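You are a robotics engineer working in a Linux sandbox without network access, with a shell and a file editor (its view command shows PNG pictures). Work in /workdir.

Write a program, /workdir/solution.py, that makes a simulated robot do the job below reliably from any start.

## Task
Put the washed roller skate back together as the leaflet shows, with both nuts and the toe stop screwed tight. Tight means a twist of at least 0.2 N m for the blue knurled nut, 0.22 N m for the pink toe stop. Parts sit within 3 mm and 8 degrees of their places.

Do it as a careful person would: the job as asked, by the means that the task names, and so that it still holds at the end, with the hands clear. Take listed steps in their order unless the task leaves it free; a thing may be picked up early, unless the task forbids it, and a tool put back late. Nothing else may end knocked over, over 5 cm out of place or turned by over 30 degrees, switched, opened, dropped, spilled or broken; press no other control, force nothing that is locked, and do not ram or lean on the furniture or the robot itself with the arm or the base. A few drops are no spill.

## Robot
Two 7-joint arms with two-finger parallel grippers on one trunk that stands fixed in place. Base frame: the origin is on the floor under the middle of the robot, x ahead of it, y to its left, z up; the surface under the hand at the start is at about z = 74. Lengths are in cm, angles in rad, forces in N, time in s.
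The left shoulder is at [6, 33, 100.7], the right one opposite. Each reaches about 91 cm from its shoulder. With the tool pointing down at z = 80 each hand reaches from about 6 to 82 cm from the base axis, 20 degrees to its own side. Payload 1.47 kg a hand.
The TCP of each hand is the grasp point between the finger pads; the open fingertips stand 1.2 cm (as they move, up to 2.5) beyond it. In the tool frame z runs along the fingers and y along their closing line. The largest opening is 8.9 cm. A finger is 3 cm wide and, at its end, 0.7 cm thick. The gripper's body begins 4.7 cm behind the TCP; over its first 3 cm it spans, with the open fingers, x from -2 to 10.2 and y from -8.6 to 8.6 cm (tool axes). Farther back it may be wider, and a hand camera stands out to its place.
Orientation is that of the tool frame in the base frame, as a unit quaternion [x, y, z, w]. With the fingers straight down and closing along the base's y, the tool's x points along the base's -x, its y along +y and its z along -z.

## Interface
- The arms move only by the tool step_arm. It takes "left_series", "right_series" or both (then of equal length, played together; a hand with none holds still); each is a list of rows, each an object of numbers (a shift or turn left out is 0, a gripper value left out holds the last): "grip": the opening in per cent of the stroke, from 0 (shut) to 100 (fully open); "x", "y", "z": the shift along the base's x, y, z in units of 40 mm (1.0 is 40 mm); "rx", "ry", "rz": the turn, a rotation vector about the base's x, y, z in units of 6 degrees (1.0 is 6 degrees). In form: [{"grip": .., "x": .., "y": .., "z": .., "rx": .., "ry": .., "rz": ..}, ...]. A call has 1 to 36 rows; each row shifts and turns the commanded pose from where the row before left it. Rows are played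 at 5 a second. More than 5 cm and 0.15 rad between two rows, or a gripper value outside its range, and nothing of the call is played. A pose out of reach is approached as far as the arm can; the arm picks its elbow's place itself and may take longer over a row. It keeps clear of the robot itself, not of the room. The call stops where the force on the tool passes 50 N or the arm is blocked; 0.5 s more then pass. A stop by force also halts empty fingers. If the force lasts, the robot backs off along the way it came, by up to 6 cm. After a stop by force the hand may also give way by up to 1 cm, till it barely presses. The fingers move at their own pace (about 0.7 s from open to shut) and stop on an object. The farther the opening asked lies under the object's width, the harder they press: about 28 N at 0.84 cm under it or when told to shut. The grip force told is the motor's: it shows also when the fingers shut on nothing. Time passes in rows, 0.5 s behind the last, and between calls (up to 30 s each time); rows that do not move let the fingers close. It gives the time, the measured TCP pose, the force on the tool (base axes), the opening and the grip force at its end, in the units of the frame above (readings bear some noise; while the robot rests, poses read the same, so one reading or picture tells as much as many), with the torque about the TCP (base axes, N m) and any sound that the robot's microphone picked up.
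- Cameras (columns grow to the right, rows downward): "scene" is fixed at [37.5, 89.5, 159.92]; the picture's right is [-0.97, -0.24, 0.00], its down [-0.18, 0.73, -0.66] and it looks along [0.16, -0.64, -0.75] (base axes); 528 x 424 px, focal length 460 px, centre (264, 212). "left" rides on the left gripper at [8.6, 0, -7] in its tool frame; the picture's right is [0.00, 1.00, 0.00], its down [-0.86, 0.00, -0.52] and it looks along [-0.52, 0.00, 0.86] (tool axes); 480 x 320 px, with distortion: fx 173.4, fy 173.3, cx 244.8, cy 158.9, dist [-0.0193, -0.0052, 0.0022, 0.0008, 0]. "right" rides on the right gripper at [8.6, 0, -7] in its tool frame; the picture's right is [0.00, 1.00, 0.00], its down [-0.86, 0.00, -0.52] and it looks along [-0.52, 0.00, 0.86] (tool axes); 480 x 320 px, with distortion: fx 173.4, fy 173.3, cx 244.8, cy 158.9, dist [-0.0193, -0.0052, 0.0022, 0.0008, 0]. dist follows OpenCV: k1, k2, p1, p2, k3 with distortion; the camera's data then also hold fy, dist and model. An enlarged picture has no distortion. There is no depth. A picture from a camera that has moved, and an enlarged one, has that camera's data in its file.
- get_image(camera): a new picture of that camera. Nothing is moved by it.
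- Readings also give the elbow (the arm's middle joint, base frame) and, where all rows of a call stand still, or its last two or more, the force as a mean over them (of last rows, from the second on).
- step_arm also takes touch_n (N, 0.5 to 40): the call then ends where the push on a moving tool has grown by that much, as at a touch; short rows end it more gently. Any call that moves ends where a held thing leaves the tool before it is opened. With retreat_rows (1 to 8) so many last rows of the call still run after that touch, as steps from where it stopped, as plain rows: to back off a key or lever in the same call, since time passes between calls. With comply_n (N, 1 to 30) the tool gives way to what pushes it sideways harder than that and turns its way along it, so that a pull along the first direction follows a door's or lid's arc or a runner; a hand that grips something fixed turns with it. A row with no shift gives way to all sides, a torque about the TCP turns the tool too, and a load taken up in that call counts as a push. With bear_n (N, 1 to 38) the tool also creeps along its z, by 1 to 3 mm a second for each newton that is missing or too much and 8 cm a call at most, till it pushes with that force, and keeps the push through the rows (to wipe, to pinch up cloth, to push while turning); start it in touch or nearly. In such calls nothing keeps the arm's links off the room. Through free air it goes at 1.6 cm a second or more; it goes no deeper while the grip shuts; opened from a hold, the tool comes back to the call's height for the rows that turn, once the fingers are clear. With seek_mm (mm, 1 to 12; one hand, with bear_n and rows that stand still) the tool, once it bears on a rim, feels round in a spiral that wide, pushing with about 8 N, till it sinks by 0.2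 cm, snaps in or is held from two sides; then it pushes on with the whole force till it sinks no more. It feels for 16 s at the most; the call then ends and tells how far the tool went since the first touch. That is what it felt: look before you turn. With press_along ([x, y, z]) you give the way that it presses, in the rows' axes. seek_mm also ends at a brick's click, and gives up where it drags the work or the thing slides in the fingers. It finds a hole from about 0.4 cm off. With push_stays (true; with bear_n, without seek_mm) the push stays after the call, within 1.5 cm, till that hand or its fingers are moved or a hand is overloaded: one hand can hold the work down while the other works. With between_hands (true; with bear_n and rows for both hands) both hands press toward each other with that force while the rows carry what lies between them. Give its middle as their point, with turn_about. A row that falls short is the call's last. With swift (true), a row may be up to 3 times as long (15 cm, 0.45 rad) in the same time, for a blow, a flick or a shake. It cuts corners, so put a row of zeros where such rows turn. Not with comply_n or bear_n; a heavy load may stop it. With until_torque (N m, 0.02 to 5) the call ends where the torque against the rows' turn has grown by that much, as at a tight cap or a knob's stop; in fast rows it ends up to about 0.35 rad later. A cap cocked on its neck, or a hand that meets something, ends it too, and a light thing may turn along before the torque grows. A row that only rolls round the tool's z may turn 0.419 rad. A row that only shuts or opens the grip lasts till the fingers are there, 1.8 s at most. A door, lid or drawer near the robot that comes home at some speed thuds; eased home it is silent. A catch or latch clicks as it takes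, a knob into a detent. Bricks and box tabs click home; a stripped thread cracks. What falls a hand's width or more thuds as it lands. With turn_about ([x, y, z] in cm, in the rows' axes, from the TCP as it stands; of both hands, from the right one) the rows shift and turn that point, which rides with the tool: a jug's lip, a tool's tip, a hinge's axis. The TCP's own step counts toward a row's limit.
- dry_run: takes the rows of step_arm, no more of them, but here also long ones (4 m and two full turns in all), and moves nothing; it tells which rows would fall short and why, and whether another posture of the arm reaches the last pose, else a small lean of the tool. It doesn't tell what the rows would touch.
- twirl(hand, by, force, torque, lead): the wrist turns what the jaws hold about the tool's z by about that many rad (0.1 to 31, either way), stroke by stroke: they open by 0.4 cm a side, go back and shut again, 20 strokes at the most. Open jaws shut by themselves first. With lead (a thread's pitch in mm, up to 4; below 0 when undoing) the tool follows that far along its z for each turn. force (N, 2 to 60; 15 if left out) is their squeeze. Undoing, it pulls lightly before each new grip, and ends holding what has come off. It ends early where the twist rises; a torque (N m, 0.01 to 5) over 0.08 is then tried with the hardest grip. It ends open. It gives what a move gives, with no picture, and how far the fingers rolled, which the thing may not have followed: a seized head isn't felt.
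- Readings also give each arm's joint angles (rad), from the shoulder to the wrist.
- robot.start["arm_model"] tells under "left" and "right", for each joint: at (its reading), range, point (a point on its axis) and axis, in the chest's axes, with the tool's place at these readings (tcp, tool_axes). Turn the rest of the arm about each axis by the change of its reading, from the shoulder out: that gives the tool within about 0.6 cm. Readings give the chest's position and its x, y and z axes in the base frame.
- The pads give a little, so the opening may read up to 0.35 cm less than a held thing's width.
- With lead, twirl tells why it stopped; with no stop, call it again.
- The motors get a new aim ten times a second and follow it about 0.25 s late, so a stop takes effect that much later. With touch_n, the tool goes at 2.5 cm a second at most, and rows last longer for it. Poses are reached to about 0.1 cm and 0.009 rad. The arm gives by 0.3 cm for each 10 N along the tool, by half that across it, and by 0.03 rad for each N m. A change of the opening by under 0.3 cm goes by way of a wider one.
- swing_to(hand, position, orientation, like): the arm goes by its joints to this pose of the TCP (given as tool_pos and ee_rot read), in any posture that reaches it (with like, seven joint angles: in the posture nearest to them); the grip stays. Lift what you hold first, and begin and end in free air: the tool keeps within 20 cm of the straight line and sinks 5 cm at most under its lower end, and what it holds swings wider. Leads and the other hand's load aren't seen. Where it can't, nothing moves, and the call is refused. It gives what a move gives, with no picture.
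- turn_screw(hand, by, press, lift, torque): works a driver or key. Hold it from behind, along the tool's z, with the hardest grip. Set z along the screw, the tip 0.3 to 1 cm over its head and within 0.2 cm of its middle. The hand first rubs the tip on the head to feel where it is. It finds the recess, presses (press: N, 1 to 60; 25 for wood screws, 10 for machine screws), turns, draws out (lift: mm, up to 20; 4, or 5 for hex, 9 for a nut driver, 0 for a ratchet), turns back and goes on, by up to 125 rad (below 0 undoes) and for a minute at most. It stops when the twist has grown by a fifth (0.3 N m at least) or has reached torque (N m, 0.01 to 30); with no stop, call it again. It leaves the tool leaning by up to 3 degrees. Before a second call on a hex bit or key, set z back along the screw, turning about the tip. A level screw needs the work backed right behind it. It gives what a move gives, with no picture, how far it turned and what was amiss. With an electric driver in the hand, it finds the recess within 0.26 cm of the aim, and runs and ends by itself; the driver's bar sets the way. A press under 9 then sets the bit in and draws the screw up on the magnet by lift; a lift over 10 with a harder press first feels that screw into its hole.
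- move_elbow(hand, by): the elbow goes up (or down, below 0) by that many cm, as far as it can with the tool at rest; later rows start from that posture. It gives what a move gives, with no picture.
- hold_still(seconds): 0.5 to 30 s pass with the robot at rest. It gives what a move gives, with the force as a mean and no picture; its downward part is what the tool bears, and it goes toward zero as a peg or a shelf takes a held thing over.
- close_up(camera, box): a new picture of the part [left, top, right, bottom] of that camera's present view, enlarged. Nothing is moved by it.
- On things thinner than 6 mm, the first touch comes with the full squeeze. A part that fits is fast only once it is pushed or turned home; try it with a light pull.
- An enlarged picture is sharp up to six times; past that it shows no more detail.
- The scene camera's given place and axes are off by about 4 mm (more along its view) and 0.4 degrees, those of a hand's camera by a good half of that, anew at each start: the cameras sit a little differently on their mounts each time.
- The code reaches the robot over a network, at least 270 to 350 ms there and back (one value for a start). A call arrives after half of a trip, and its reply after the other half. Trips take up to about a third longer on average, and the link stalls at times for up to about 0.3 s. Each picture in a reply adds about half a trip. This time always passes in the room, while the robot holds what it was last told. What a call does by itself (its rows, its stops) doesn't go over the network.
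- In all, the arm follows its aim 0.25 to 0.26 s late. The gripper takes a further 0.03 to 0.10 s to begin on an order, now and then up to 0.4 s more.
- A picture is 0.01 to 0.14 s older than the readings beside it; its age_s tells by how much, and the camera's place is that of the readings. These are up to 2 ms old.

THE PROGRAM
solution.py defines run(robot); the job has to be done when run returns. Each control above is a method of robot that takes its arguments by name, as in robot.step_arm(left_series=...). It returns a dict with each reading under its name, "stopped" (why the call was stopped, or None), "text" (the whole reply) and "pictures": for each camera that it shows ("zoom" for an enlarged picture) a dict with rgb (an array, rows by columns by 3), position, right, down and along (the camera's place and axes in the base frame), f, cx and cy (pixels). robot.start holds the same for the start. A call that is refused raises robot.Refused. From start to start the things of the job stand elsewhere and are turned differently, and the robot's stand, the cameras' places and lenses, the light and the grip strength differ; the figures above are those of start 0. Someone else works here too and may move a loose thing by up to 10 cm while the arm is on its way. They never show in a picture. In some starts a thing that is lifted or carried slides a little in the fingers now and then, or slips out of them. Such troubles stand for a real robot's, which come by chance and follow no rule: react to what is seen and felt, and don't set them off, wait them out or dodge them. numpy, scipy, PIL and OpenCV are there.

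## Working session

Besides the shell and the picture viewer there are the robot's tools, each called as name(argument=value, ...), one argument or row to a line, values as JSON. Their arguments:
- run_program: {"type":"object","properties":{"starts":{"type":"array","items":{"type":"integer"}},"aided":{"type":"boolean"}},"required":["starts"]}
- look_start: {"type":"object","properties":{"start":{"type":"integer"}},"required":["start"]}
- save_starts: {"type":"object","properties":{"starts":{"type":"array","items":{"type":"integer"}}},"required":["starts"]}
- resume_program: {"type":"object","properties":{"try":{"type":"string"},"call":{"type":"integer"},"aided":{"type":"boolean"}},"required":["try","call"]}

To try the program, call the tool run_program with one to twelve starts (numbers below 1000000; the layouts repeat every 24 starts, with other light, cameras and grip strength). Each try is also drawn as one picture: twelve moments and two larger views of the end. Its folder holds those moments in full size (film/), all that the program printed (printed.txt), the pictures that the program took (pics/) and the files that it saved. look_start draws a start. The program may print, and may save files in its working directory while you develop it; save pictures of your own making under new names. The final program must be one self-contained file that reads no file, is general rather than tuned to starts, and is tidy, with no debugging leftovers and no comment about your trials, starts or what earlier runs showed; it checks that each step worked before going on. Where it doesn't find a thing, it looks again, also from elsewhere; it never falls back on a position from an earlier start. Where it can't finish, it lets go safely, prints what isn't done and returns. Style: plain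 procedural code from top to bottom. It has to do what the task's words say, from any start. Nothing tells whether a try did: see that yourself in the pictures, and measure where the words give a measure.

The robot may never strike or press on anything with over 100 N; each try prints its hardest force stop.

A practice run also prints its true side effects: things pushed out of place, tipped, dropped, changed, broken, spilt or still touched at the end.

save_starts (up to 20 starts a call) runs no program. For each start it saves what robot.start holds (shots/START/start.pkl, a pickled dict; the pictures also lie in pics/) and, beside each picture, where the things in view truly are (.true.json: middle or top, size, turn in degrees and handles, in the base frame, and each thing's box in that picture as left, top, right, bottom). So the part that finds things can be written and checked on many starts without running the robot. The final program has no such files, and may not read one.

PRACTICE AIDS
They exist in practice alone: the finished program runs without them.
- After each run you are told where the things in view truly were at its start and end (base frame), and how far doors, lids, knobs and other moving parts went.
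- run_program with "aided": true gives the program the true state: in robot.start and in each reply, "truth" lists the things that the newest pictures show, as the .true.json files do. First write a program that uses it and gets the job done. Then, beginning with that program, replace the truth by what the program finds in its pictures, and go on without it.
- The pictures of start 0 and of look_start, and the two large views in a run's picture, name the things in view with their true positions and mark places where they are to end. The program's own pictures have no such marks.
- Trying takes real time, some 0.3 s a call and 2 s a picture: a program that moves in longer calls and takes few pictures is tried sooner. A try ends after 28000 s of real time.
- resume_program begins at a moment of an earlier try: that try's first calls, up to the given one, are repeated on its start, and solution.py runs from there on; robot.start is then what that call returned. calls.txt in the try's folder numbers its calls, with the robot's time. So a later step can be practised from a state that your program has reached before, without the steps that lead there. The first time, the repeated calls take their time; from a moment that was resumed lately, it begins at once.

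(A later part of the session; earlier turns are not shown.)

```bash
cd /workdir && cat src/60_plan.py src/80_steps.py src/90_run.py
```

```text
# ---------------------------------------------------------------- planning grips

# Where a part is gripped, in its own frame, and how far the fingertips may go past that point.
HOLDS = {"washer": (0.0, (0.25, 0.1)), "barrel": (0.0, (0.35, 0.0)), "cone": (0.0, (0.3, 0.0)),
         "cup": (0.55, (0.4, 0.15)), "nut": (0.45, (0.6, 0.2)), "stop": (0.9, (1.0, 0.4))}
WHEEL_WIDTH = 2.92
THREADED = ("nut", "stop")
HOVER = 3.5
UPSIDE_DOWN = 2.1
# From roomy to cramped: spare, back and dodge as in rate_tools, a turn between TURNS, and a cost.
APPROACHES = [(1.3, HOVER, 0.0, 0.0, 0.0), (1.3, HOVER, 4.5, 0.0, 0.3), (0.7, HOVER, 0.0, 0.13, 1.0),
              (0.7, HOVER, 2.0, 0.065, 1.0), (0.7, 9.0, 2.0, 0.0, 1.3), (0.45, HOVER, 4.5, 0.195, 1.8)]
TURNS = np.array([spin(k * np.pi / 12 * EZ) for k in range(24)])


def small_grips(kind, width):
    """The ways to hold a small part: the tool's pose on it, the tool's lean, and a merit."""
    height, bites = HOLDS[kind]
    return [(shift(z=height) @ spin(lean * EY) @ FINGERS_DOWN
             @ shift(aside, 0, bite - fingertip(width)),
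             lean, 2 * (bite - bites[0]) - abs(lean) - 0.3 * abs(aside) - (abs(aside) > 1))
            for lean in np.radians(range(-60, 61, 10))
            for bite in bites for aside in (-1.2, -0.9, -0.45, 0, 0.45, 0.9, 1.2)]


def truck_grips(width):
    """The same for a truck. It is held by a wheel's faces or, just to move it, by its tread."""
    found, tip = [], fingertip(width)
    for wheel, half in product((-WHEEL_Y, WHEEL_Y), (0, np.pi)):
        base = shift(y=wheel) @ spin(half * EZ)
        if width == WHEEL_WIDTH:
            for lean, aside in product(np.radians(range(-80, 81, 5)), (-1.0, 0, 1.0)):
                tool = base @ spin(lean * EY) @ FINGERS_DOWN @ shift(aside, 0, -tip - 0.85)
                found.append((tool, lean, 0.3 * half - 0.6 * abs(lean) - 0.8 * abs(aside)))
            continue
        for roll, lean in product(np.radians(range(-60, 61, 10)), np.radians(range(-40, 41, 10))):
            tool = (base @ spin(roll * EY) @ spin(np.pi / 2 * EZ) @ spin(lean * EY) @ FINGERS_DOWN
                    @ shift(z=1.3 - tip))
            found.append((tool, np.pi / 2, -0.6 * abs(lean) - 0.3 * abs(roll)))
    body = hand_balls(width + 1.3)
    room = hand_gaps(shift(z=200) @ np.array([grip[0] for grip in found]), body[body[:, 3] > 1],
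                     blocks_of("truck", shift(z=200)))
    return [grip for grip, gap in zip(found, room) if gap > 0.2]


def rate_tools(hand, tools, width, spare, blocks, lift, back=0.0, dodge=0.0):
    """A merit for each tool pose by the room round it; -inf where it is blocked or out of reach.

    The fingers open by spare. The hand comes down past the skate, dodging it by so much,
    then straight down by lift, and then along its fingers by back.
    """
    balls = np.vstack([hand_balls(width + spare), hand_balls(width + 0.3)[12:]])
    body = balls[balls[:, 3] > 1]
    merit = np.zeros(len(tools))
    wrists = tools[:, :3, 3] - WRIST * tools[:, :3, 2]
    alive = np.flatnonzero((norm(wrists - shoulder(hand), axis=1) < 73) & (tools[:, 2, 2] < -0.49))
    near = [item for item in blocks
            if norm(tools[:, :3, 3] - item.pose[:3, 3], axis=1).min() < 2 * norm(item.half) + 14]
    alive = alive[hand_gaps(tools[alive], balls, []) > 0.06]
    alive = alive[hand_gaps(tools[alive], body[:12], near) > 0.4]
    alive = alive[hand_gaps(tools[alive], balls, near) > 0.06]
    merit[alive] += 2 * np.minimum(hand_gaps(shift(z=0.6) @ tools[alive], balls, near), 0.6)
    least = np.full(len(tools), 2.0)
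    for up, out in [(0, 0), (0, back / 2)] + [(z, back) for z in (0, 2, 4, 7, 10, 14)]:
        passing = ascent(tools[:, :3, 3].mean(0), up, dodge) @ tools[alive] @ shift(z=-out)
        least[alive] = np.minimum(least[alive], hand_gaps(passing, body, near))
        alive = alive[(least[alive] > 0.4) & (hand_gaps(passing, balls, near) > 0.06)]
    if len(alive):
        joints, reached = solve_arm(hand, tools[alive], rounds=14)
        reached &= solve_arm(hand, shift(z=lift) @ tools[alive] @ shift(z=-back), joints, 5)[1]
        room = gaps(*arm_balls(hand, joints), blocks)
        merit[alive] += 0.4 * least[alive] + 0.3 * np.minimum(room, 2.5) - 0.05 * abs(joints[:, 6])
        merit[alive] -= np.maximum(0, abs(joints[:, 6]) - 2.4) + 2 * np.maximum(0, 0.9 - joints[:, 3])
        alive = alive[reached & (room > 0.5)]
    for failed in world.setbacks[hand]:
        merit -= 1.5 * np.exp(-(((tools - failed) * [1, 1, 1, 0.2]) ** 2).sum((1, 2)))
    return np.where(np.isin(np.arange(len(tools)), alive), merit, -np.inf)


def same_poses(kind, pose):
    """The poses that make no difference to a part."""
    return pose[None] if kind == "truck" else pose @ TURNS


def best_tools(hand, poses, held, *room):
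    """For each grip, the best tool pose and its merit over several poses of the part."""
    tools = poses @ inv(held)[:, None]
    merit = rate_tools(hand, tools.reshape(-1, 4, 4), *room).reshape(tools.shape[:2])
    best = np.arange(len(held)), merit.argmax(1)
    return tools[best], merit[best]


def rise_for(kind, goal):
    """How far above its place on the skate a part is when it first meets its pin or socket."""
    if kind == "cup":
        return half_height(kind) - goal[2, 3]
    top = STUD_TOP if goal[0, 3] == STUD_X else KINGPIN_TOP
    return top - goal[2, 3] + (0.6 - RING_TOP[2] if kind == "truck" else half_height(kind))


def is_flipped(part):
    return part.kind != "truck" and tilt_of(part.pose) > UPSIDE_DOWN


def ways_to_take(part, width, blocks):
    """The grips that a hand can get on a part. One that is upside down counts as upright."""
    kind, poses, ways = part.kind, part.pose[None], []
    if kind != "truck":
        axes = [-part.pose[:3, 2] if is_flipped(part) else part.pose[:3, 2]]
        if kind in REVERSIBLE and tilt_of(part.pose) > 1.2:
            axes.append(-axes[0])
        poses = np.vstack([shift(*part.pose[:3, 3]) @ tipped(axis) @ spin(heading(axis) * EZ) @ TURNS
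                           for axis in axes])
    grips, leans, merits = map(np.array, zip(*(truck_grips(width) if kind == "truck"
                                               else small_grips(kind, width))))
    for hand in HANDS:
        for spare, back, dodge, twist, cost in APPROACHES:
            turned = poses @ spin(twist * (kind != "truck") * EZ)
            tools, merit = best_tools(hand, turned, inv(grips), width, spare, blocks, 1.0, back, dodge)
            ways += [SimpleNamespace(hand=hand, kind=kind, width=width, spare=spare, back=back,
                                     tool=tools[k], held=inv(grips[k]), lean=leans[k],
                                     merit=merit[k] + merits[k] - cost)
                     for k in np.flatnonzero(np.isfinite(merit))]
            if (merit + merits).max() > 2.2 - cost:
                break
    return ways


def plans_for(ways, hand, ends, goal, bonus, lift, blocks):
    """Extends those of a hand's grips that can bring the part to one of these poses."""
    ways = [way for way in ways if way.hand == hand]
    if not ways:
        return []
    tools, merits = best_tools(hand, ends, np.array([way.held for way in ways]),
                               ways[0].width, 0.7, blocks, lift)
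    return [SimpleNamespace(**{**vars(way), "goal": goal, "end": tool @ way.held,
                               "merit": way.merit + merit + bonus})
            for way, tool, merit in zip(ways, tools, merits) if np.isfinite(merit)]


def best_plan(plans):
    return max(plans, key=lambda plan: plan.merit, default=None)


def free_spots(part):
    """Roomy places on the table from which a hand that reaches the part's place can take it."""
    spots = np.array(list(product(range(32, 70, 2), range(-44, 45, 2), [TABLE_Z + 4])))
    spots = spots[inside(world.table, spots, -9)]
    room = np.full(len(spots), 4 + 1.3 * size_of(part.kind))
    for item in obstacles(part):
        hull = cv2.convexHull(np.float32(corners(item)[:, :2]))
        margin = 6.0 if corners(item)[:, 2].max() > TABLE_Z + 9 else 0.0
        room = np.minimum(room, [-cv2.pointPolygonTest(hull, (x, y), True) - margin
                                 for x, y, _ in spots])
    takers = {nearer_hand((world.skate @ goal)[:3, 3]) for goal in open_places(places_of(part.kind))}
    strain = {hand: np.maximum(0, abs(norm((spots - shoulder(hand))[:, :2], axis=1) - 52) - 8)
              for hand in HANDS}
    merit = room - 0.4 * np.min([strain[hand] for hand in takers or HANDS], 0)
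    merit -= 0.4 * strain[nearer_hand(part.pose[:3, 3])] + 0.01 * norm(spots - part.pose[:3, 3], axis=1)
    chosen = []
    for _ in range(3):
        chosen.append(spots[merit.argmax(), :2])
        merit[norm(spots[:, :2] - chosen[-1], axis=1) < 8] -= 3
    return chosen


def resting(kind, turn, spot):
    """The pose in which a part that is turned like this touches the table at a spot."""
    return shift(*spot, TABLE_Z - lowest_point(kind, turn)[2]) @ turn


def rest_tilts(part):
    """The tilts at which a part may be set down, each with a merit: the more upright the better."""
    if part.kind == "truck":
        return [(-0.34, 0.0)]
    on_side = {"cone": 1.75, "stop": 1.52}.get(part.kind, 1.57)
    if is_flipped(part):
        tilts = [(np.pi - on_side, 0.0), (0.0, -9.0)]
    else:
        steady = {"cup": [0.0], "nut": [0.0, 0.2], "stop": [0.0, 0.2]}.get(part.kind, [0.0, 0.3, 0.6])
        tilts = [(tilt, -2.5 * tilt) for tilt in steady] + [(on_side, -9.0)] * int(tilt_of(part.pose) > 0.8)
    return tilts + [(-tilt, merit) for tilt, merit in tilts if tilt]


def plan_rest(part, ways):
    """The best way to set a part down in the open, or None."""
    blocks, plans = obstacles(part), []
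    for spot in free_spots(part) if ways else ():
        for (tilt, merit), drop, hand in product(rest_tilts(part), (0.0, 0.4), HANDS):
            ends = shift(*spot, drop) @ TURNS @ resting(part.kind, spin(tilt * EY), (0, 0))
            plans += plans_for(ways, hand, ends, None, merit - 3 * drop, 3.0, blocks)
        if plans and best_plan(plans).merit > -3:
            break
    return best_plan(plans)


def grip_width(kind):
    return WHEEL_WIDTH if kind == "truck" else 2 * radius_of(kind)


def plan_move(part, goals):
    """How to take a part: to one of these places if that can be done in one go, else to a rest."""
    kind, blocks, plans = part.kind, obstacles(part), []
    ways = ways_to_take(part, grip_width(kind), blocks)
    upright = [way for way in ways if abs(way.lean) < 0.6 and not is_flipped(part)]
    for hand, goal in product(HANDS, goals):
        ends = same_poses(kind, world.skate_for[hand] @ goal)
        plans += plans_for(upright, hand, ends, goal, 0.0, rise_for(kind, goal) + 1.0, blocks)
    plan = best_plan(plans) or plan_rest(part, ways)
    if plan is None and kind == "truck":
        return plan_rest(part, ways_to_take(part, 2 * WHEEL_RADIUS, blocks))
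    return plan
# ---------------------------------------------------------------- the job

FIRST_STATIONS = [(45, 30), (72, 23), (72, -17), (45, -20)]
MORE_STATIONS = [(38, -3), (42, -45), (74, -38), (70, 3), (74, 45), (42, 50)]


def learn_the_place():
    """Finds the furniture and the skate, sets the cameras right, and notes what may be parts."""
    stations = []
    for spots in (FIRST_STATIONS, MORE_STATIONS[::2], MORE_STATIONS[1::2]):
        world.skate_for = {}
        stations += tour(spots)
        if find_furniture(stations) and all(calibrate(hand) for hand in HANDS[::-1]):
            for view in sum(stations, []):
                view.pose = view.tool @ world.mount[view.hand]
            if find_furniture(stations):
                world.skate = world.skate_for["left"]
                world.parts = sightings(stations)
                return
    world.skate_for = {}
    raise Trouble("the skate and its surroundings were not made out")


def confirm(kinds):
    """Inspects the likeliest sightings till no part of these kinds is missing; says if none is."""
    for _ in range(6 + 3 * len(kinds)):
        world.parts = [part for part in world.parts if part.exact or wanted(part)]
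        likely = [part for part in world.parts
                  if not part.exact and set(lookalikes(part.kind)) & set(kinds)]
        if not likely:
            break
        inspect(max(likely, key=lambda part: min(part.weight, 0.4) + part.pose[1, 3] / 1e3).pose)
    return not any(missing(kind) for kind in kinds)


def search(kinds):
    """Looks from ever more places till all the parts of these kinds are found."""
    for station in MORE_STATIONS:
        if confirm(kinds):
            return
        note("SEARCH", [kind for kind in kinds if missing(kind)], station)
        remember(sightings(tour([station])))
    ground = TABLE_Z + 1.3 - SEAT_Z
    for spot in ((7, 0, 0), (-6, 0, 0), (12, 0, ground), (4, 6, ground), (4, -6, ground),
                 (-6, 6, ground), (-6, -6, ground), (-14, 0, ground)):
        if confirm(kinds):
            return
        note("SEARCH", [kind for kind in kinds if missing(kind)], spot)
        inspect(world.skate @ shift(*spot))
    confirm(kinds)


def carry_out(part, plan):
    note("PLAN", part.kind, part.pose[:3, 3], round(np.degrees(tilt_of(part.pose))), plan.hand, round(np.degrees(plan.lean)), plan.held[:3, 3], plan.width, plan.spare, plan.back, plan.merit, plan.end[:3, 3], round(np.degrees(tilt_of(plan.end))))
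    try:
        pick(part, plan)
        if plan.goal is None:
            put_down(part, plan)
        else:
            mount(plan)
    except Trouble as trouble:
        note("TROUBLE", trouble)
        recover(part, plan)
        raise


def make_room(part):
    """Moves a neighbour away from a part that no hand can get at."""
    part.failures += 1
    for neighbour in sorted(world.parts, key=lambda known: apart(known.pose, part.pose)):
        if (neighbour is not part and neighbour.exact
                and apart(neighbour.pose, part.pose) < 3 + size_of(part.kind) + size_of(neighbour.kind)):
            plan = plan_move(neighbour, [])
            if plan:
                carry_out(neighbour, plan)
                return
    part.exact = False
    raise Trouble("no hand can get at the %s" % part.kind)


def clear_ground():
    """Moves the parts into the open that the trucks' wheels would put out of reach."""
    search(KINDS)
    wheels = [item for goal in places_of("truck") for item in blocks_of("truck", world.skate @ goal)]
    for part in list(world.parts):
        if part.exact and part.kind != "truck" and norm(from_skate(part.pose[:3, 3])) < 22:
            ways = ways_to_take(part, grip_width(part.kind), obstacles(part) + wheels)
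            plan = None if ways and best_plan(ways).merit > 0.8 else plan_move(part, [])
            if plan:
                carry_out(part, plan)


def next_part(kind):
    """The part to take next: the one nearest the skate, where room will only get scarcer."""
    confirm(KINDS)
    for _ in range(2):
        search([kind])
        known = [part for part in world.parts if part.kind == kind and part.exact]
        if known:
            return min(known, key=lambda part: norm(from_skate(part.pose[:3, 3]))
                       + 30 * max(0, part.failures - 1))
    raise DeadEnd("no %s was found" % kind)


def fill_a_place(kind, goals):
    """Brings one part a move nearer to being fixed at one of these places."""
    part = next_part(kind)
    goal = next((goal for goal in goals if tilt_of(part.pose) < 0.2 and norm(
        (world.skate @ loose_place(kind, goal) - part.pose)[:3, 3]) < 0.4), None)
    if goal is None:
        plan = plan_move(part, goals)
        if plan is None:
            make_room(part)
            return
        carry_out(part, plan)
        goal = plan.goal
    if goal is not None:
        forget(part)
        part.goal, part.pose, part.turned = goal, world.skate @ goal, 0.0
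        if kind in THREADED:
            try:
                persist(3, screw_tight, part)
            except Trouble:
                world.parts.append(sighting(kind, part.pose, 9.0))
                raise
        world.mounted.append(part)
        note("MOUNTED", kind)


def do_step(kind, goals):
    for _ in range(5 * len(goals)):
        if open_places(goals):
            fill_a_place(kind, open_places(goals))
    if open_places(goals):
        raise Trouble("the %s could not be brought to its place" % kind)


def persist(tries, action, *arguments):
    """Carries out an action, and takes it up again after a mishap."""
    for left in reversed(range(tries)):
        try:
            return action(*arguments)
        except Trouble as trouble:
            note("RETRY", action.__name__, trouble)
            if not left or isinstance(trouble, DeadEnd):
                raise
            print("Trying again:", trouble)
def begin(robot):
    start = robot.start
    world.robot, world.reading = robot, dict(start)
    world.chest = shift(*start["chest position"])
    world.chest[:3, :3] = np.array(start["chest axes"]).T
    world.arm = {hand: {key: np.array(value) for key, value in start["arm_model"][hand].items()}
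                 for hand in HANDS}
    world.lens = {hand: start["pictures"][hand] for hand in HANDS}
    world.bias = {hand: np.zeros(3) for hand in HANDS}
    world.mount = {hand: CAMERA_MOUNT for hand in HANDS}
    world.load = {hand: np.zeros((0, 4)) for hand in HANDS}
    world.tint = {hand: np.ones(3, np.float32) for hand in HANDS}
    world.setbacks = {hand: [] for hand in HANDS}
    world.skate_for = {}
    world.skate = world.leaflet = None
    world.boards, world.parts, world.mounted = [], [], []


def run(robot):
    begin(robot)
    try:
        persist(2, learn_the_place)
        persist(3, search, KINDS)
        for _, kind, goals in STEPS:
            if kind == "truck":
                with suppress(Trouble):
                    persist(6, clear_ground)
            persist(9, do_step, kind, goals)
        print("The skate is put together, with the nuts and the toe stop tight.")
    except Trouble as trouble:
        print("Stopped because", trouble)
        print("Not done:", ", ".join(name for name, _, goals in STEPS if open_places(goals)))
    for hand in HANDS:
        with suppress(Trouble):
            park(hand)
```

```bash
cd /workdir && cat src/70_act.py
```

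```text
# ---------------------------------------------------------------- handling the parts

THREAD_TRAVEL = {"stop": 0.43, "nut": 0.64}
THREAD_PITCH_MM = 1.06
TIGHT_TORQUE = {"stop": 0.42, "nut": 0.3}  # N m, with a reserve over what the task asks for


def feel_to(hand, goal, force, step=0.3):
    """Moves slowly toward a pose; says if it met something."""
    return bool(glide(hand, goal, step, touch_n=force))


def lift(hand, rise):
    glide(hand, shift(z=rise) @ tool_of(hand), 1.0)


def carry(hand, kind=None, held=None):
    """Makes the route planning aware of what the hand holds."""
    pieces = blocks_of(kind, held) if kind else []
    world.load[hand] = np.reshape([[*item.pose[:3, 3], item.half.max()] for item in pieces], (-1, 4))


def holding(plan):
    return (-0.6 < width_of(plan.hand) - plan.width < 0.3
            and world.reading[plan.hand + "_grip_force"] > 5)


def carried(plan):
    """The pose of the part in the fingers."""
    return tool_of(plan.hand) @ plan.held


def check_grip(plan):
    """Looks at the part in the fingers, and corrects the plan's record of how it is held."""
    kind = plan.kind
    if not holding(plan):
        raise Trouble("the %s is not between the fingers" % kind)
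    view = look(plan.hand, carried(plan)[:3, 3], size_of(kind))
    pose = view.tool @ plan.held
    across, closing, along = view.tool[:3, :3].T
    ways = ALL_WAYS if kind == "truck" else np.array(
        [[*across, 0, 0, 0], [*closing, 0, 0, 0], [*along, 0, 0, 0], [0, 0, 0, *closing / 2]])
    free, merit = best_fit(kind, [pose], [view], ways, 0.4)
    if merit < 0.6:
        pads = view.tool @ shift(z=fingertip(plan.width) - 0.6)
        guesses = [shift(z=-sag) @ pads @ spin(turn * EY) @ inv(pads) @ pose
                   for sag in (-0.3, 0.0, 0.3, 0.6) for turn in np.linspace(-0.45, 0.45, 7)]
        free, merit = best_fit(kind, guesses, [view], ways, 0.3)
    level, agreement = best_fit(kind, [pose], [view], ways[:2], 0.15)
    view.marks = [(kind, free)]
    note("in hand", kind, (inv(view.tool) @ free - plan.held)[:3, 3], np.degrees(rotvec_of(inv(view.tool) @ free @ inv(plan.held))).round(1), merit, "level", (inv(view.tool) @ level - plan.held)[:2, 3], agreement)
    if merit < 0.3:
        raise Trouble("the %s cannot be made out between the fingers" % kind)
    steady = kind != "truck" and agreement > merit - 0.15 and apart(level, pose) < 0.15
    plan.held = inv(view.tool) @ (level if steady else free)


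def sight_again(part, view):
    """Finds a part in a picture from close by. Doubt calls for an inspection, but only once."""
    fits = [(*best_fit(kind, [part.pose @ shift(z=half_height(part.kind) - half_height(kind))],
                       [view], ALL_WAYS[:2], 0.4), kind) for kind in lookalikes(part.kind)]
    seen, merit, kind = max(fits, key=lambda fit: fit[1] + 0.03 * (fit[2] == part.kind))
    view.marks = [(kind, seen)]
    note("hover", seen[:2, 3] - part.pose[:2, 3], merit)
    if kind != part.kind and merit > 0.7:
        part.kind, part.pose = kind, seen
        raise Trouble("the part has turned out to be a %s" % kind)
    if (merit < (0.45 if kind == "truck" else 0.6)
            and (part.doubted is None or apart(part.doubted, part.pose) > 0.4)):
        part.doubted, part.glimpses = part.pose, [view]
        raise Trouble("the %s is not seen where it was" % part.kind)
    return seen if kind == part.kind and merit > 0.35 else part.pose


def close_in(part, plan):
    """Brings the open fingers round a part, steering by the camera."""
    hand, part.glimpses = plan.hand, []
    for back in (1.5, 0.0):
        seen = sight_again(part, look(hand, part.pose[:3, 3], size_of(part.kind)))
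        plan.tool, part.pose = seen @ inv(part.pose) @ plan.tool, seen
        if feel_to(hand, plan.tool @ shift(z=-back), 4, 0.4):
            note("touched", tool_of(hand)[:3, 3] - plan.tool[:3, 3])
            if norm((tool_of(hand) - plan.tool)[:3, 3]) > 0.35:
                raise Trouble("the fingers met something beside the %s" % part.kind)
            lift(hand, 0.1)


def pick(part, plan):
    hand = plan.hand
    park(other(hand))
    travel(hand, plan.tool @ shift(z=-plan.back), plan.width + plan.spare)
    try:
        close_in(part, plan)
        tool = look(hand, part.pose[:3, 3], size_of(part.kind)).tool
        between = plan.held[1, 3]
        plan.held = inv(tool) @ plan.tool @ plan.held
        plan.held[1, 3] = between
        set_grip(hand, 0)
        note("gripped", (inv(tool) @ plan.tool)[:3, 3], width_of(hand), world.reading[hand + "_grip_force"])
        if not holding(plan):
            raise Trouble("the fingers missed the %s" % part.kind)
    except Trouble:
        set_grip(hand, max(plan.width + plan.spare, width_of(hand)))
        glide(hand, plan.tool @ shift(z=-plan.back), 1.5)
        raise
    forget(part)
    lifted = shift(z=1.0) @ tool_of(hand)
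    follow(hand, line(tool_of(hand), lifted, 0.5) + line(lifted, lifted @ shift(z=-plan.back), 1.2)[1:])
    carry(hand, part.kind, plan.held)
    check_grip(plan)
    carry(hand, part.kind, plan.held)


def let_go(plan, rise):
    set_grip(plan.hand, max(plan.width, width_of(plan.hand)) + 0.7)
    carry(plan.hand)
    lift(plan.hand, rise)


def put_down(part, plan):
    """Sets the part in the fingers on the table, to be taken anew."""
    tool = plan.end @ inv(plan.held)
    travel(plan.hand, shift(z=3.0) @ tool)
    feel_to(plan.hand, shift(z=-0.3) @ tool, 4)
    note("put down", bool(world.reading["stopped"]), tool_of(plan.hand)[:3, 3] - tool[:3, 3])
    part.pose, part.exact, part.weight = carried(plan), False, 9.0
    world.parts.append(part)
    let_go(plan, 4.0)


def entry_of(kind):
    """The point of a part that first meets its pin or socket."""
    return RING_TOP - 0.6 * EZ if kind == "truck" else -half_height(kind) * EZ


def way_to_go(plan, pose):
    """What it takes to bring the part in the fingers to a pose: a shift of its entry, and a turn."""
    now, entry = carried(plan), entry_of(plan.kind)
    turn = rotvec_of(pose @ inv(now)) if plan.kind == "truck" else np.cross(now[:3, 2], pose[:3, 2])
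    return place(pose, entry) - place(now, entry), turn


def line_up(plan, pose):
    """Brings the part in the fingers to a pose in free air, steering by the camera."""
    for count in range(8):
        check_grip(plan)
        miss, turn = way_to_go(plan, pose)
        note("line up", miss, np.degrees(turn).round(1))
        if norm(miss[:2]) < 0.06 + 0.01 * count and abs(miss[2]) < 0.3 and norm(turn) < 0.025:
            return
        if norm(turn) > 0.35:
            break
        tool = tool_of(plan.hand)
        lever = place(carried(plan), entry_of(plan.kind)) - tool[:3, 3]
        glide(plan.hand, nudged(tool, np.r_[miss + lever - place(spin(turn), lever), turn]), 1.0)
    raise Trouble("the %s could not be lined up with its place" % plan.kind)


def insert(plan, depth):
    """Lowers the part onto its pin or into its socket; says if it came within depth of its place."""
    for _ in range(3):
        miss = way_to_go(plan, plan.end)[0]
        feel_to(plan.hand, shift(z=miss[2] - 0.5) @ tool_of(plan.hand), 5, 0.2)
        miss = way_to_go(plan, plan.end)[0]
        note("down", bool(world.reading["stopped"]), -miss)
        if -miss[2] < depth or not holding(plan):
            return True
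        play(plan.hand, [row()] * 3, bear_n=8, seek_mm=3.5, press_along=[0, 0, -1])
        note("seek", -way_to_go(plan, plan.end)[0], str(world.reading["stopped"])[28:50])
        if norm(way_to_go(plan, plan.end)[0][:2]) > 0.6:
            break
    return False


def shows(view, kind, pose, slack):
    """Whether a picture shows a part at a pose."""
    seen, merit = best_fit(kind, [pose], [view], ALL_WAYS if kind == "truck" else ALL_WAYS[:2], 0.3)
    colour = colour_share(kind, seen, [view])
    view.marks = [(kind, seen)]
    note("shows", kind, (seen - pose)[:3, 3], np.degrees(rotvec_of(seen @ inv(pose))).round(1), merit, colour)
    return (merit > 0.35 and merit + 0.5 * colour > 0.6 and norm((seen - pose)[:3, 3]) < slack
            and norm(rotvec_of(seen @ inv(pose))) < 0.12)


def check_seated(hand, kind, goal, slack=0.4):
    """Makes sure that a part is at this place on the skate, if need be from further sides."""
    pose = world.skate_for[hand] @ goal
    if shows(look(hand, pose[:3, 3], size_of(kind)), kind, pose, slack):
        return
    for tool in viewpoints(hand, pose[:3, 3]):
        travel(hand, tool, STROKE)
        if not shows(look(hand, pose[:3, 3], size_of(kind)), kind, pose, slack):
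            raise Trouble("the %s is not seen in its place" % kind)


def loose_place(kind, goal):
    """Where a part comes to rest when it is just put on."""
    return shift(z=THREAD_TRAVEL.get(kind, 0.0)) @ goal


def mount(plan):
    """Puts the part in the fingers on the skate and lets go of it."""
    rise, rest = rise_for(plan.kind, plan.goal), loose_place(plan.kind, plan.goal)
    gap = rest[2, 3] - plan.goal[2, 3]
    travel(plan.hand, shift(z=rise + 1.2) @ plan.end @ inv(plan.held))
    for _ in range(3):
        line_up(plan, shift(z=rise + 0.6) @ plan.end)
        if insert(plan, min(0.45 + gap, (rise + gap) / 2)):
            let_go(plan, rise + 1.0 + way_to_go(plan, plan.end)[0][2])
            check_seated(plan.hand, plan.kind, rest)
            return
        lift(plan.hand, rise + 0.8 + way_to_go(plan, plan.end)[0][2])
    raise Trouble("the %s does not go into its place" % plan.kind)


def centre_on(hand, kind, goal, rise):
    """Brings the open fingers round a threaded part that stands this far above its place."""
    pose = world.skate_for[hand] @ goal
    grip = pose[:3, 3] + (rise + 0.15 + fingertip(grip_width(kind))) * EZ
    for count in range(6):
        tool = look(hand, pose[:3, 3], size_of(kind)).tool
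        aim = shift(*grip) @ spin(heading(tool[:3, 0]) * EZ) @ FINGERS_DOWN
        note("centre", (aim - tool)[:3, 3])
        if norm((aim - tool)[:3, 3]) < 0.1 + 0.02 * count:
            return
        feel_to(hand, aim, 5, 0.4)
    raise Trouble("the fingers could not be set round the %s" % kind)


def twirl(hand, angle, torque):
    """Turns the part between the fingers; gives how far they rolled and if the torque was met."""
    reply = call("twirl", hand=hand, by=angle, force=25, torque=torque,
                 lead=float(np.copysign(THREAD_PITCH_MM, angle)))
    return abs(reply.get("fingers rolled", 0.0)), "rose to the torque" in (reply["stopped"] or "")


def snug_up(hand, part):
    """Gives a seated nut slow strokes with the hardest grip, as quick ones slip on its knurl."""
    for _ in range(5):
        tool, back = tool_of(hand), -mirror(hand) * joints_of(hand)[6] - 0.7
        follow(hand, line(tool, tool @ spin(back * EZ), roll=back))
        centre_on(hand, part.kind, part.goal, 0.05)
        set_grip(hand, 0)
        stopped = play(hand, [row(turn=-0.04 * EZ)] * 36)
        note("snug", world.reading[hand + "_wrist_torque"][2], width_of(hand), joints_of(hand)[6], stopped)
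        set_grip(hand, grip_width(part.kind) + 1.0)
        if stopped:
            raise Trouble("the hand " + stopped)


def turn_home(hand, part):
    """Twirls a part down its thread till the twist says that it is tight."""
    kind, lead = part.kind, THREAD_PITCH_MM / (20 * np.pi)
    for _ in range(8):
        to_go = THREAD_TRAVEL[kind] - lead * part.turned
        centre_on(hand, kind, part.goal, max(0.15, to_go))
        # Well past the thread's end the fingers are slipping, and cannot give the whole reserve.
        rolled, tight = twirl(hand, 13.0, TIGHT_TORQUE[kind] * (1.0 if to_go > -0.15 else 0.85))
        part.turned += rolled
        note("twirl", part.turned, "rose" if tight else world.reading["stopped"], tool_of(hand)[:3, 3] - (world.skate_for[hand] @ part.goal)[:3, 3], width_of(hand))
        if tight and lead * part.turned > THREAD_TRAVEL[kind] - 0.25:
            return
        if tight:
            # Tight so soon, it is cocked on the thread: undo it and set it on afresh.
            twirl(hand, -part.turned - 1.0, 2 * TIGHT_TORQUE[kind])
            feel_to(hand, shift(z=-0.5) @ tool_of(hand), 3, 0.2)
            set_grip(hand, grip_width(kind) + 1.0)
            part.turned = 0.0
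    raise Trouble("the %s does not come tight" % kind)


def screw_tight(part):
    """Tightens a part that sits on its thread, and makes sure that it has gone down."""
    kind, hand = part.kind, nearer_hand(part.pose[:3, 3])
    park(other(hand))
    above = (world.skate_for[hand] @ part.goal)[:3, 3] + (half_height(kind) + 4.0) * EZ
    at_hand = norm(tool_of(hand)[:3, 3] - above) < 6 and abs(joints_of(hand)[6]) < 2.5
    yaw = heading(tool_of(hand)[:3, 0] if at_hand else above - shoulder(hand))
    travel(hand, shift(*above) @ spin(yaw * EZ) @ FINGERS_DOWN, grip_width(kind) + 1.0)
    try:
        turn_home(hand, part)
        if kind == "nut":
            snug_up(hand, part)
    finally:
        lift(hand, above[2] - tool_of(hand)[2, 3])
    check_seated(hand, kind, part.goal, 0.25)


def recover(part, plan):
    """Frees the hand after a mishap, and notes where the part has to be looked for."""
    hand = plan.hand
    if part.kind != plan.kind:
        return
    part.exact, part.weight, part.failures = False, 9.0, part.failures + 1
    if any(known is part for known in world.parts):
        world.setbacks[hand].append(plan.tool)
        for known in world.parts:
            known.exact &= bool(apart(known.pose, part.pose) > 3 + size_of(known.kind))
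        return
    for _ in range(2):
        if holding(plan):
            world.setbacks[hand].append(plan.end @ inv(plan.held))
            follow(hand, climb(hand, tool_of(hand), tool_of(hand)[2, 3] + 6))
            rest = plan_rest(sighting(part.kind, shift(*part.pose[:3, 3]) @ tipped(EX), 0), [plan])
            with suppress(Trouble):
                if rest:
                    put_down(part, rest)
                    return
    if holding(plan):
        with suppress(Trouble):
            travel(hand, plan.tool @ shift(z=-plan.back))
            feel_to(hand, plan.tool, 4)
    part.pose = carried(plan)
    over_skate = inside(block(world.skate @ shift(1.5), (13, 4.5, 0)), part.pose[:3, 3], 1.0)
    part.pose[2, 3] = SEAT_Z if over_skate and part.pose[2, 3] > SEAT_Z - 2 else BOARD_Z + 0.3
    part.pose[2, 3] += 2.0 * (part.kind == "truck")
    if plan.goal is not None and apart(part.pose, plan.end) < 0.8:
        part.pose = world.skate @ loose_place(part.kind, plan.goal)
    world.parts.append(part)
    let_go(plan, 4.0)
```

```bash
cd /workdir && cat src/40_survey.py; cat hooks.py; cat dev_solution.py; cat chaos_solution.py; cat final.py
```

```text
# ---------------------------------------------------------------- the table from above

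MAP_STEP = 0.2
MAP = np.stack(np.meshgrid(np.arange(14, 114, MAP_STEP), np.arange(-90, 90, MAP_STEP)), -1)
WOOD = np.array([170.0, 138.0, 97.0], np.float32)
LEAFLET_SIZE, LEAFLET_LEAN = (42.0, 30.0), 0.48


def colour_masks(rgb):
    """Sorts the pixels of a white-balanced picture by colour."""
    hue, rich, bright = cv2.split(cv2.cvtColor(rgb, cv2.COLOR_RGB2HSV))
    hue = np.where(hue > 300, hue - 360, hue)

    def hues(low, high):
        return (hue >= low) & (hue < high)

    barrel = hues(44, 58) & (rich > 0.57) & (bright > 120)
    return {"wood": hues(28.5, 48) & (rich > 0.25) & (rich < 0.58) & (bright > 60),
            "board": hues(12, 28.5) & (rich > 0.3) & (rich < 0.66) & (bright > 40),
            "pale": (rich < 0.24) & (bright > 85),
            "stop": hues(-28, -6) & (rich > 0.35) & (bright > 70),
            "cone": hues(-6, 9) & (rich > 0.45) & (bright > 70),
            "truck": hues(11, 25) & (rich > 0.58) & (rich + bright / 500 > 0.93),
            "barrel": barrel,
            "washer": hues(30, 62) & (rich > 0.58) & (bright > 60) & ~barrel,
            "nut": hues(195, 290) & (rich > 0.3) & (bright > 25),
            "cup": (bright > 0) & (bright < 68) & (bright * rich < 15)}


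def plan_view(views, z):
    """The pictures of one station laid flat at this height; black where they show nothing."""
    points = np.dstack([MAP, np.full(MAP.shape[:2], z)])
    flat = np.zeros(points.shape, np.float32)
    for view in views:
        pixels = project(view, points)
        seen = in_frame(view, pixels) & ~behind_gripper(view, pixels)
        flat[seen] = sample(view.rgb, pixels)[seen]
    return flat


def largest_patch(mask, gap):
    """The largest patch of a map, once thin bridges are cut and narrow gaps are filled."""
    mask = cv2.morphologyEx(mask.astype(np.uint8), cv2.MORPH_OPEN, np.ones((3, 3)))
    mask = cv2.morphologyEx(mask, cv2.MORPH_CLOSE, np.ones((gap, gap)))
    _, labels, stats, _ = cv2.connectedComponentsWithStats(mask)
    stats[0, cv2.CC_STAT_AREA] = 0
    return (labels == stats[:, cv2.CC_STAT_AREA].argmax()) & (mask > 0)


def best_rectangle(inner, outer, size, z):
    """Pose and merit (0 to 1) of the rectangle best lined with inner and bordered by outer."""
    def band(image, low, high):
        boxes = [[int((side + grow) / MAP_STEP) | 1 for side in size] for grow in (low, high)]
        small, large = (cv2.boxFilter(image, -1, box, normalize=False) for box in boxes)
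        return (large - small) / float(np.prod(boxes[1]) - np.prod(boxes[0]))

    def at_angle(angle):
        warp = cv2.getRotationMatrix2D((inner.shape[1] / 2, inner.shape[0] / 2), angle, 1)
        warp[0, 2] += (inner.shape[0] - inner.shape[1]) / 2
        lining, border = (cv2.warpAffine(np.float32(image), warp, (len(inner),) * 2)
                          for image in (inner, outer))
        _, merit, _, cell = cv2.minMaxLoc(band(lining, -5, 0) * band(border, 0, 4))
        x, y = MAP[0, 0] + MAP_STEP * cv2.invertAffineTransform(warp) @ [*cell, 1]
        return merit, angle, shift(x, y, z) @ spin(np.radians(angle) * EZ)

    rough = max(at_angle(angle)[:2] for angle in range(0, 180, 5))[1]
    finer = [at_angle(rough + quarter + change)
             for quarter in (0, 90) for change in np.arange(-3, 3.1, 0.5)]
    merit, _, pose = max(finer, key=lambda entry: entry[0])
    return pose, merit


def shares(stations, z):
    """For each colour, a map of the share of stations that see it at this height."""
    flats = [plan_view(views, z) for views in stations]
    count = np.maximum(1, np.sum([flat.any(2) for flat in flats], 0))
    masks = [colour_masks(flat) for flat in flats]
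    return {key: np.sum([mask[key] for mask in masks], 0) / count for key in masks[0]}


def inside(item, points, margin=0.0):
    """Which points lie over a block, or within margin of it."""
    local = (points[..., :2] - item.pose[:2, 3]) @ item.pose[:2, :2]
    return (abs(local) < item.half[:2] + margin).all(-1)


def find_leaflet(bare):
    """The leaflet as a slanted block, from where its lower edge ends the bare table."""
    patch = largest_patch((bare < 0.3) & inside(world.table, MAP, -3)
                          & (MAP[..., 0] > world.skate[0, 3] + 12), 1)
    rows = np.flatnonzero(patch.any(1))
    front = MAP[rows, patch[rows].argmax(1)]
    best, foot = 60, None
    for back in circle(720)[np.arange(-90, 91), :2] if len(front) else ():
        depth = front @ back
        votes = np.exp(-((depth - depth[:, None]) / 0.3) ** 2).sum(1)
        if votes.max() > best:
            best, edge = votes.max(), front[abs(depth - depth[votes.argmax()]) < 1.2]
            foot = shift(*(edge[0] + edge[-1]) / 2, TABLE_Z) @ spin(heading(back) * EZ)
            foot = foot @ shift(depth[votes.argmax()] - foot[:2, 3] @ back)
    if foot is None:
        return None
    return block(foot @ spin(LEAFLET_LEAN * EY) @ shift(1.9, 0, LEAFLET_SIZE[1] / 2),
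                 (2, LEAFLET_SIZE[0] / 2 + 0.3, LEAFLET_SIZE[1] / 2))


def find_furniture(stations):
    """Finds the table, the skate (roughly), the two boards and the leaflet; says if it did."""
    low, high = shares(stations, (TABLE_Z + BOARD_Z) / 2), shares(stations, SEAT_Z - 1.4)
    world.table = block(best_rectangle(low["wood"], 1 - low["wood"], (128, 81), TABLE_Z)[0],
                        (64, 40.5, 0))
    world.skate, merit = best_rectangle(high["pale"] ** 2 * inside(world.table, MAP, -18),
                                        high["wood"] + high["board"], (26, 8.5), SEAT_Z)
    level = shares(stations, BOARD_Z)
    dark, merits, world.boards = level["board"], [merit], []
    for size in ((24.8, 23), (20, 17)):
        pose, merit = best_rectangle(dark, level["wood"], size, BOARD_Z - 0.5)
        world.boards.append(block(pose, (size[0] / 2, size[1] / 2, 0.5)))
        dark = dark * ~inside(world.boards[-1], MAP, 1)
        merits.append(merit)
    world.leaflet = find_leaflet(low["wood"] + low["board"])
    return min(merits) > 0.15 and world.leaflet is not None


def camera_pose(point, distance, yaw, slant=0.0):
    """The tool's pose that points its camera at a point; at no slant the camera looks down."""
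    return (shift(*point) @ spin(yaw * EZ) @ spin(slant * EY) @ shift(z=distance)
            @ spin(-0.5437 * EY) @ FINGERS_DOWN @ shift(*-CAMERA_MOUNT[:3, 3]))


def park(hand):
    side = -mirror(hand)
    goal = shift(27, 55 * side, 112) @ spin(0.8 * side * EZ) @ FINGERS_DOWN
    if norm(tool_of(hand)[:3, 3] - goal[:3, 3]) > 3:
        travel(hand, goal)


def other(hand):
    return HANDS[hand == "left"]


def balance_colours(hand):
    """Takes the camera's colour cast from the table's wood."""
    flat = plan_view([picture(hand, (0, 0, 480, 320))], TABLE_Z)
    wood = flat.any(2) & (abs(MAP - [55, 0]) < [25, 45]).all(2)
    world.tint[hand] = world.tint[hand] * WOOD / np.median(flat[wood], 0)


def tour(spots):
    """Takes the whole view from above each spot, with the camera of the nearer hand."""
    stations = []
    for x, y in spots:
        hand = HANDS[int(y < 0)]
        park(other(hand))
        travel(hand, camera_pose((x, y, TABLE_Z), 46, 0), 0)
        if (world.tint[hand] == 1).all():
            balance_colours(hand)
        stations.append(look_round(hand))
    return stations


def fit_skate(views, skate, mount):
    """The skate's pose and the camera's place on the hand that suit these views best."""
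    def varied(values):
        moved = mount @ shift(*values[:3]) @ spin(values[3:6] / 10)
        return nudged(skate, np.r_[values[6:8], 0, 0, 0, values[8] / 10]), moved

    def scene(values):
        pose, moved = varied(values)
        for view in views:
            view.pose = view.tool @ moved
        return pose, views

    values = adjust("skate", scene, 9, [24, 18, 14, 10, 8, 6, 4, 3, 3])
    scene(values)
    return varied(values)


def calibrate(hand):
    """Looks at the skate from all round, to learn its pose and where the camera truly sits."""
    park(other(hand))
    towards = unit(world.skate[:3, 3] - shoulder(hand))
    middle = world.skate[:3, 3] - 4 * towards * [1, 1, 0]
    travel(hand, camera_pose(middle, 26, heading(towards)), STROKE)
    view = look(hand, world.skate[:3, 3], 13)
    guesses = [world.skate @ spin((half + change) * EZ) @ shift(-1.5)
               for half in (0, np.pi) for change in np.linspace(-0.18, 0.18, 19)]
    level = np.eye(6)[[0, 1, 5]] * [[1], [1], [0.1]]
    skate = max((refine("skate", pose, [view], level) for pose in slide("skate", guesses, view, 2.5)[:4]),
                key=lambda pose: support("skate", pose, [view]))
    views = []
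    for yaw, x, y in ((-2.1, -4, 0), (-0.7, 11, 0), (0.7, -3, 0), (2.1, 9, 0), (0, 3, -5)):
        point = place(skate, [x, 0, 12]) + y * towards
        tool = shift(*point) @ spin((heading(towards) + yaw) * EZ) @ FINGERS_DOWN
        travel(hand, overhead(hand, tool, 0))
        views += [look(hand, place(skate, [x, 0, 1.5]), 4.5) for x in (-6.5, 6.5, 11)]
    skate, mount = fit_skate(views + [view], skate, world.mount[hand])
    note("calibrated", hand, skate[:2, 3], support("skate", skate, views))
    if support("skate", skate, views) < 0.45:
        return False
    world.skate = world.skate_for[hand] = skate
    world.mount[hand] = mount
    return True
from dbg import *
import os
LOG=[]; TRUTH=[]
KIND={'brass washer':'washer','pivot cup':'cup','yellow barrel cushion':'barrel','red cone cushion':'cone','wheeled truck':'truck','blue knurled nut':'nut','pink toe stop':'stop'}
_p=lib.picture; _c=lib.call
def pic(h,b):
    v=_p(h,b); LOG.append(v); v.clock=world.reading['clock']
    if len(LOG)>=20: LOG[-20]=small(LOG[-20])
    return v
def small(v):
    return v if hasattr(v,'jpg') else SimpleNamespace(**{**vars(v),'rgb':None,'jpg':cv2.imencode('.jpg',u8(v.rgb*.7+.5),[cv2.IMWRITE_JPEG_QUALITY,98,cv2.IMWRITE_JPEG_SAMPLING_FACTOR,cv2.IMWRITE_JPEG_SAMPLING_FACTOR_444])[1]})
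def call(name,**a):
    r=_c(name,**a)
    if r.get('truth') and name=='close_up': TRUTH.append((len(LOG),r['truth']))
    if name!='close_up': open('replies.txt','a').write(f"--- {name} { {k:v for k,v in a.items() if 'series' not in k} }\n{r['text']}\n")
    return r
def fmt(w):
    if isinstance(w,(tuple,list)): return ' '.join(map(fmt,w))
    if isinstance(w,np.ndarray): return '['+' '.join(f'{x:.2f}'.replace('0.','.',1) if abs(x)<1 else f'{x:.2f}'.rstrip('0').rstrip('.') for x in w.ravel())+']'
    if isinstance(w,(float,np.floating)): return f'{w:.2f}'
    return str(w).replace('\n',' ')
def note(*w): open('log.txt','a').write(f"{world.reading['clock']:.0f} #{len(LOG)-1} {fmt(w)}\n")
lib.picture=picture=pic; lib.call=call; lib.note=note
def dump(out={},name='data.pkl'):
    out['world']={k:v for k,v in vars(world).items() if k not in('robot',)}; out['world']['reading']={k:v for k,v in world.reading.items() if k!='pictures'}
    out['truth']=TRUTH; out['log']=[small(v) for v in LOG]
    pickle.dump(out,open(name,'wb'))
def getlog(d):
    D=pickle.load(open(f'/workdir/runs/{d}/data.pkl','rb')); vars(world).update(D['world']); return D['log']
def full(v):
    v.rgb=cv2.imdecode(v.jpg,1)/np.float32(.7); return v
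def show(d,idx,ncols=3,scale=1,name='a.png'):
    L=getlog(d); save(name,[text(over(full(L[i]),getattr(L[i],'marks',[])),f'#{i}') for i in idx],ncols,scale)
N=[0]
_c2=lib.call
def call2(name,**a): N[0]+=1; return _c2(name,**a)
lib.call=call2
_m=lib.fill_a_place
def fill_a_place(kind,goals):
    w={k:v for k,v in vars(world).items() if k!='robot'}; w['reading']={k:v for k,v in world.reading.items() if k!='pictures'}
    pickle.dump(w,open(f'state_{N[0]}.pkl','wb')); note('== call',N[0],kind); return _m(kind,goals)
lib.fill_a_place=fill_a_place
def resume(robot,d,n):
    vars(world).update(pickle.load(open(f'/workdir/runs/{d}/state_{n}.pkl','rb'))); world.robot=robot; world.reading.update(robot.start); N[0]=n

def finale():
    try:
        T=world.robot.get_image(camera='scene').get('truth') or []
        json.dump(T,open('end.json','w'))
    except Exception as e: note('finale',e)
def guarded(f,*a):
    import traceback,builtins
    lib.print=lambda *w: note('PRINT',*w) if not str(w[0]).startswith('Trying') else 0
    try: f(*a)
    except Exception: note('CRASH',traceback.format_exc()[-900:])
    finale(); note('PEAK MB',__import__('resource').getrusage(0).ru_maxrss//1024); dump()
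def rest_of_job():
    try:
        for _, kind, goals in STEPS:
            if kind=='truck' and open_places(goals): persist(6, clear_ground)
            persist(9, do_step, kind, goals)
    except Trouble as t: note('PRINT stopped',t)
    for h in HANDS: park(h)

def audit():
    for part in world.mounted:
        if part.kind not in THREADED: continue
        k=part.kind; h=nearer_hand(part.pose[:3,3]); park(other(h))
        ab=(world.skate_for[h]@part.goal)[:3,3]+(half_height(k)+4)*EZ
        travel(h,shift(*ab)@spin(heading(ab-shoulder(h))*EZ)@FINGERS_DOWN,grip_width(k)+1); centre_on(h,k,part.goal,.05); set_grip(h,0); out=[]
        for i in range(12):
            look(h,part.pose[:3,3],3)
            y=[t['yaw'] for t in TRUTH[-1][1] if KIND.get(t['name'])==k and abs(t['centre'][1]-part.pose[1,3])<1]
            out.append('%.2f/%d'%(world.reading[h+'_wrist_torque'][2],y[0] if y else 999))
            play(h,[row(turn=(0,0,.008 if i<6 else .03))])
        note('AUDIT',k,part.turned,*out); set_grip(h,grip_width(k)+1); lift(h,4)
def chaos(p,seed=0):
    import random
    _d=lib.drive; R=random.Random(seed+int(os.getcwd().__hash__())%1000)
    def drive(hand,route):
        if len(world.load[hand]) and route.clear and len(route.poses)>4 and route.poses[-1][2,3]>SEAT_Z and R.random()<(p/2 if len(world.load[hand])>3 else p):
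            n=R.randrange(3,len(route.poses)+1); route.poses=route.poses[:n]; _d(hand,route)
            note('DROP',tool_of(hand)[:3,3]); set_grip(hand,width_of(hand)+.8); set_grip(hand,0)
            raise Trouble('the arm stopped: the held thing left the tool (test)')
        _d(hand,route)
    lib.drive=drive
import sys; sys.path.insert(0,'/workdir')
import hooks, lib
def run(robot):
    hooks.guarded(lib.run, robot)
import sys; sys.path.insert(0,'/workdir')
import hooks, lib
def run(robot):
    hooks.chaos(.3); hooks.guarded(lib.run, robot)
"""lib.py -> solution.py without the logging lines; reports unused names and long lines."""
import re,ast,subprocess,sys
subprocess.run('/workdir/build.sh')
s=open('/workdir/lib.py').read().replace('def note(*words):\n    pass\n\n\n','')
s=''.join(l for l in s.splitlines(True) if not re.match(r'\s*note\(',l) and '.marks' not in l)
t=ast.parse(s); assert 'note(' not in s and '\n\n\n\n' not in s
for w in set(re.findall(r'[A-Za-z_]\w*',' '.join(n.name if isinstance(n,(ast.FunctionDef,ast.ClassDef)) else n.id for n in ast.walk(t) if isinstance(n,(ast.FunctionDef,ast.ClassDef,ast.Name))))):
    if len(re.findall(r'\b'+w+r'\b',s))==1 and w not in dir(__builtins__): print('once:',w)
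for f in ast.walk(t):
    if isinstance(f,ast.FunctionDef):
        N=[n for n in ast.walk(f) if isinstance(n,ast.Name)]; used={n.id for n in N if isinstance(n.ctx,ast.Load)}
        u=({n.id for n in N}|{a.arg for a in f.args.args})-used-{'_'}
        if u: print('unused in',f.name,u)
print('long lines:',[i+1 for i,l in enumerate(s.splitlines()) if len(l)>100],'total',s.count('\n'))
open(sys.argv[1] if sys.argv[1:] else '/workdir/solution.py','w').write(s)
```

```bash
cd /workdir && cat t11.py rep.py turns.py; grep -n "snug" runs/024_start12/log.txt; python3 turns.py 024; ls runs/024_start0
```

```text
from hooks import *
lib.note=lambda *w:print(fmt(w))
def load(d,n): vars(world).update(pickle.load(open(f'/workdir/runs/{d}/state_{n}.pkl','rb')))
def why(p):
    kind=p.kind; w=grip_width(kind); G,leans,merits=map(np.array,zip(*(truck_grips(w) if kind=='truck' else small_grips(kind,w)))); blocks=obstacles(p)
    poses=same_poses(kind,p.pose if tilt_of(p.pose)<2.1 else p.pose@spin(np.pi*EX))
    T=(poses@G[:,None]).reshape(-1,4,4); L=np.repeat(leans,len(poses))
    balls=np.vstack([hand_balls(w+.7),hand_balls(w+.3)]); g=hand_gaps(T,balls,blocks); f=hand_gaps(T,balls[balls[:,3]<1],blocks)
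    up=np.min([hand_gaps(shift(z=z)@T@shift(z=-3.5),balls,blocks) for z in (0,2,4,7,10,14)],0)
    for h in HANDS:
        J,r=solve_arm(h,T); ag=gaps(*arm_balls(h,J),blocks)
        print(h,[(round(np.degrees(l)),*[int((m&(L==l)).sum()) for m in (f>.06,g>.06,(g>.06)&r&(ag>.5),(g>.06)&r&(ag>.5)&(up>.06))]) for l in np.unique(L) if ((f>.06)&(L==l)).any()])
    k=f>.06; print(g[k],up[k])
if __name__=='__main__':
    load('017_start7',442); print([(p.kind,p.pose[:3,3],p.exact,round(p.weight,2)) for p in world.parts])
    p=sighting('washer',shift(50.54,-6.41,74.2),1); p.exact=True; why(p); print(place(world.boards[0].back,p.pose[:3,3]),world.boards[0].half)
import sys,glob,json,re,os
import numpy as np
for d in sorted(glob.glob(f'/workdir/runs/{sys.argv[1]}_start*'),key=lambda d:int(d.split('start')[1])):
    L=open(d+'/log.txt').read().splitlines()
    print(d.split('/')[-1],'t',L[-1].split()[0],'MB',L[-1].split()[-1],'mounted',sum('MOUNTED' in l for l in L),'seeks',sum(' seek ' in l for l in L),'drops',sum('DROP' in l for l in L),'rests',sum('put down' in l for l in L),'search',sum('SEARCH' in l for l in L),'twirl',[l.split()[3] for l in L if 'twirl' in l and 'rose' in l])
    last=0
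    for l in L:
        if '(test)' not in l and l[l.find(' ',6):]!=last and re.search('RETRY|CRASH|AUDIT|PRINT (Stop|Not|stop)',l): print('    ',l[:900 if 'CRASH' in l or 'AUDIT' in l else 110].replace('RETRY ','').replace('do_step ','')); last=l[l.find(' ',6):]
from hooks import *
import glob
for d in sorted(sum([glob.glob(f'runs/{r}_start*') for r in sys.argv[1:]],[])):
    if not os.path.exists(d+'/data.pkl'): continue
    D=pickle.load(open(d+'/data.pkl','rb')); T=dict(D['truth']); L=[l.split() for l in open(d+'/log.txt')]
    cur=None; out=[]
    for i,l in enumerate(L):
        if l[2:3]==['PLAN'] and l[3] in THREADED and float(l[-2].strip(']'))>85: cur=(l[3],float(l[-3])); seq=[]; prev=0
        if l[2:3]==['twirl']:
            n=int(l[1][1:]); ys=[[t['yaw'] for t in T.get(m,[]) if KIND.get(t['name'])==cur[0] and abs(t['centre'][1]-cur[1])<1 and t['centre'][2]>88] for m in (n,n+1)]
            r=np.degrees(float(l[3])-prev); prev=float(l[3])
            if all(ys): dy=ys[0][0]-ys[1][0]; seq.append((dy,r))
            if l[4]=='rose':
                tot=sum(a for a,_ in seq); out.append(f"{cur[0]} {prev:.2f} true{(tot+180)%360-180:+.0f} lost "+','.join(f'{(r-a+180)%360-180:.0f}' for a,r in seq))
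    print(d[5:],' | '.join(out))
348:1392 #264 snug 0.15 2.49 0.79 None
350:1406 #265 snug 0.19 2.49 0.74 None
352:1421 #266 snug 0.28 2.48 0.73 None
355:1436 #268 snug 0.24 2.46 0.74 None
358:1453 #270 snug 0.29 2.46 0.73 None
406:1787 #298 snug 0.28 2.47 -0.69 None
410:1804 #301 snug 0.28 2.44 -0.74 None
412:1818 #302 snug 0.31 2.44 -0.72 None
414:1833 #303 snug 0.28 2.41 -0.73 None
417:1848 #305 snug 0.32 2.40 -0.74 None
024_start0 stop 25.27 true+23 lost -1,-14
024_start1 stop 25.67 true+21 lost -0,10
024_start12 stop 25.29 true+21 lost 1,-13 | nut 37.91 true+20 lost -0,0,-8 | nut 38.29 true+23 lost 1,-1,11
024_start2 stop 25.43 true+18 lost 3,-4
024_start22 
024_start5 stop 25.39 true+23 lost 1,-9
024_start6 stop 25.29 true+18 lost 1,-10
024_start8 
calls.txt
data.pkl
end.json
film
film.png
log.txt
pics
printed.txt
replies.txt
solution.py
state_178.pkl
state_201.pkl
state_216.pkl
state_336.pkl
state_450.pkl
state_490.pkl
state_512.pkl
state_527.pkl
state_562.pkl
state_575.pkl
state_586.pkl
state_591.pkl
state_600.pkl
state_702.pkl
state_800.pkl
state_907.pkl
```

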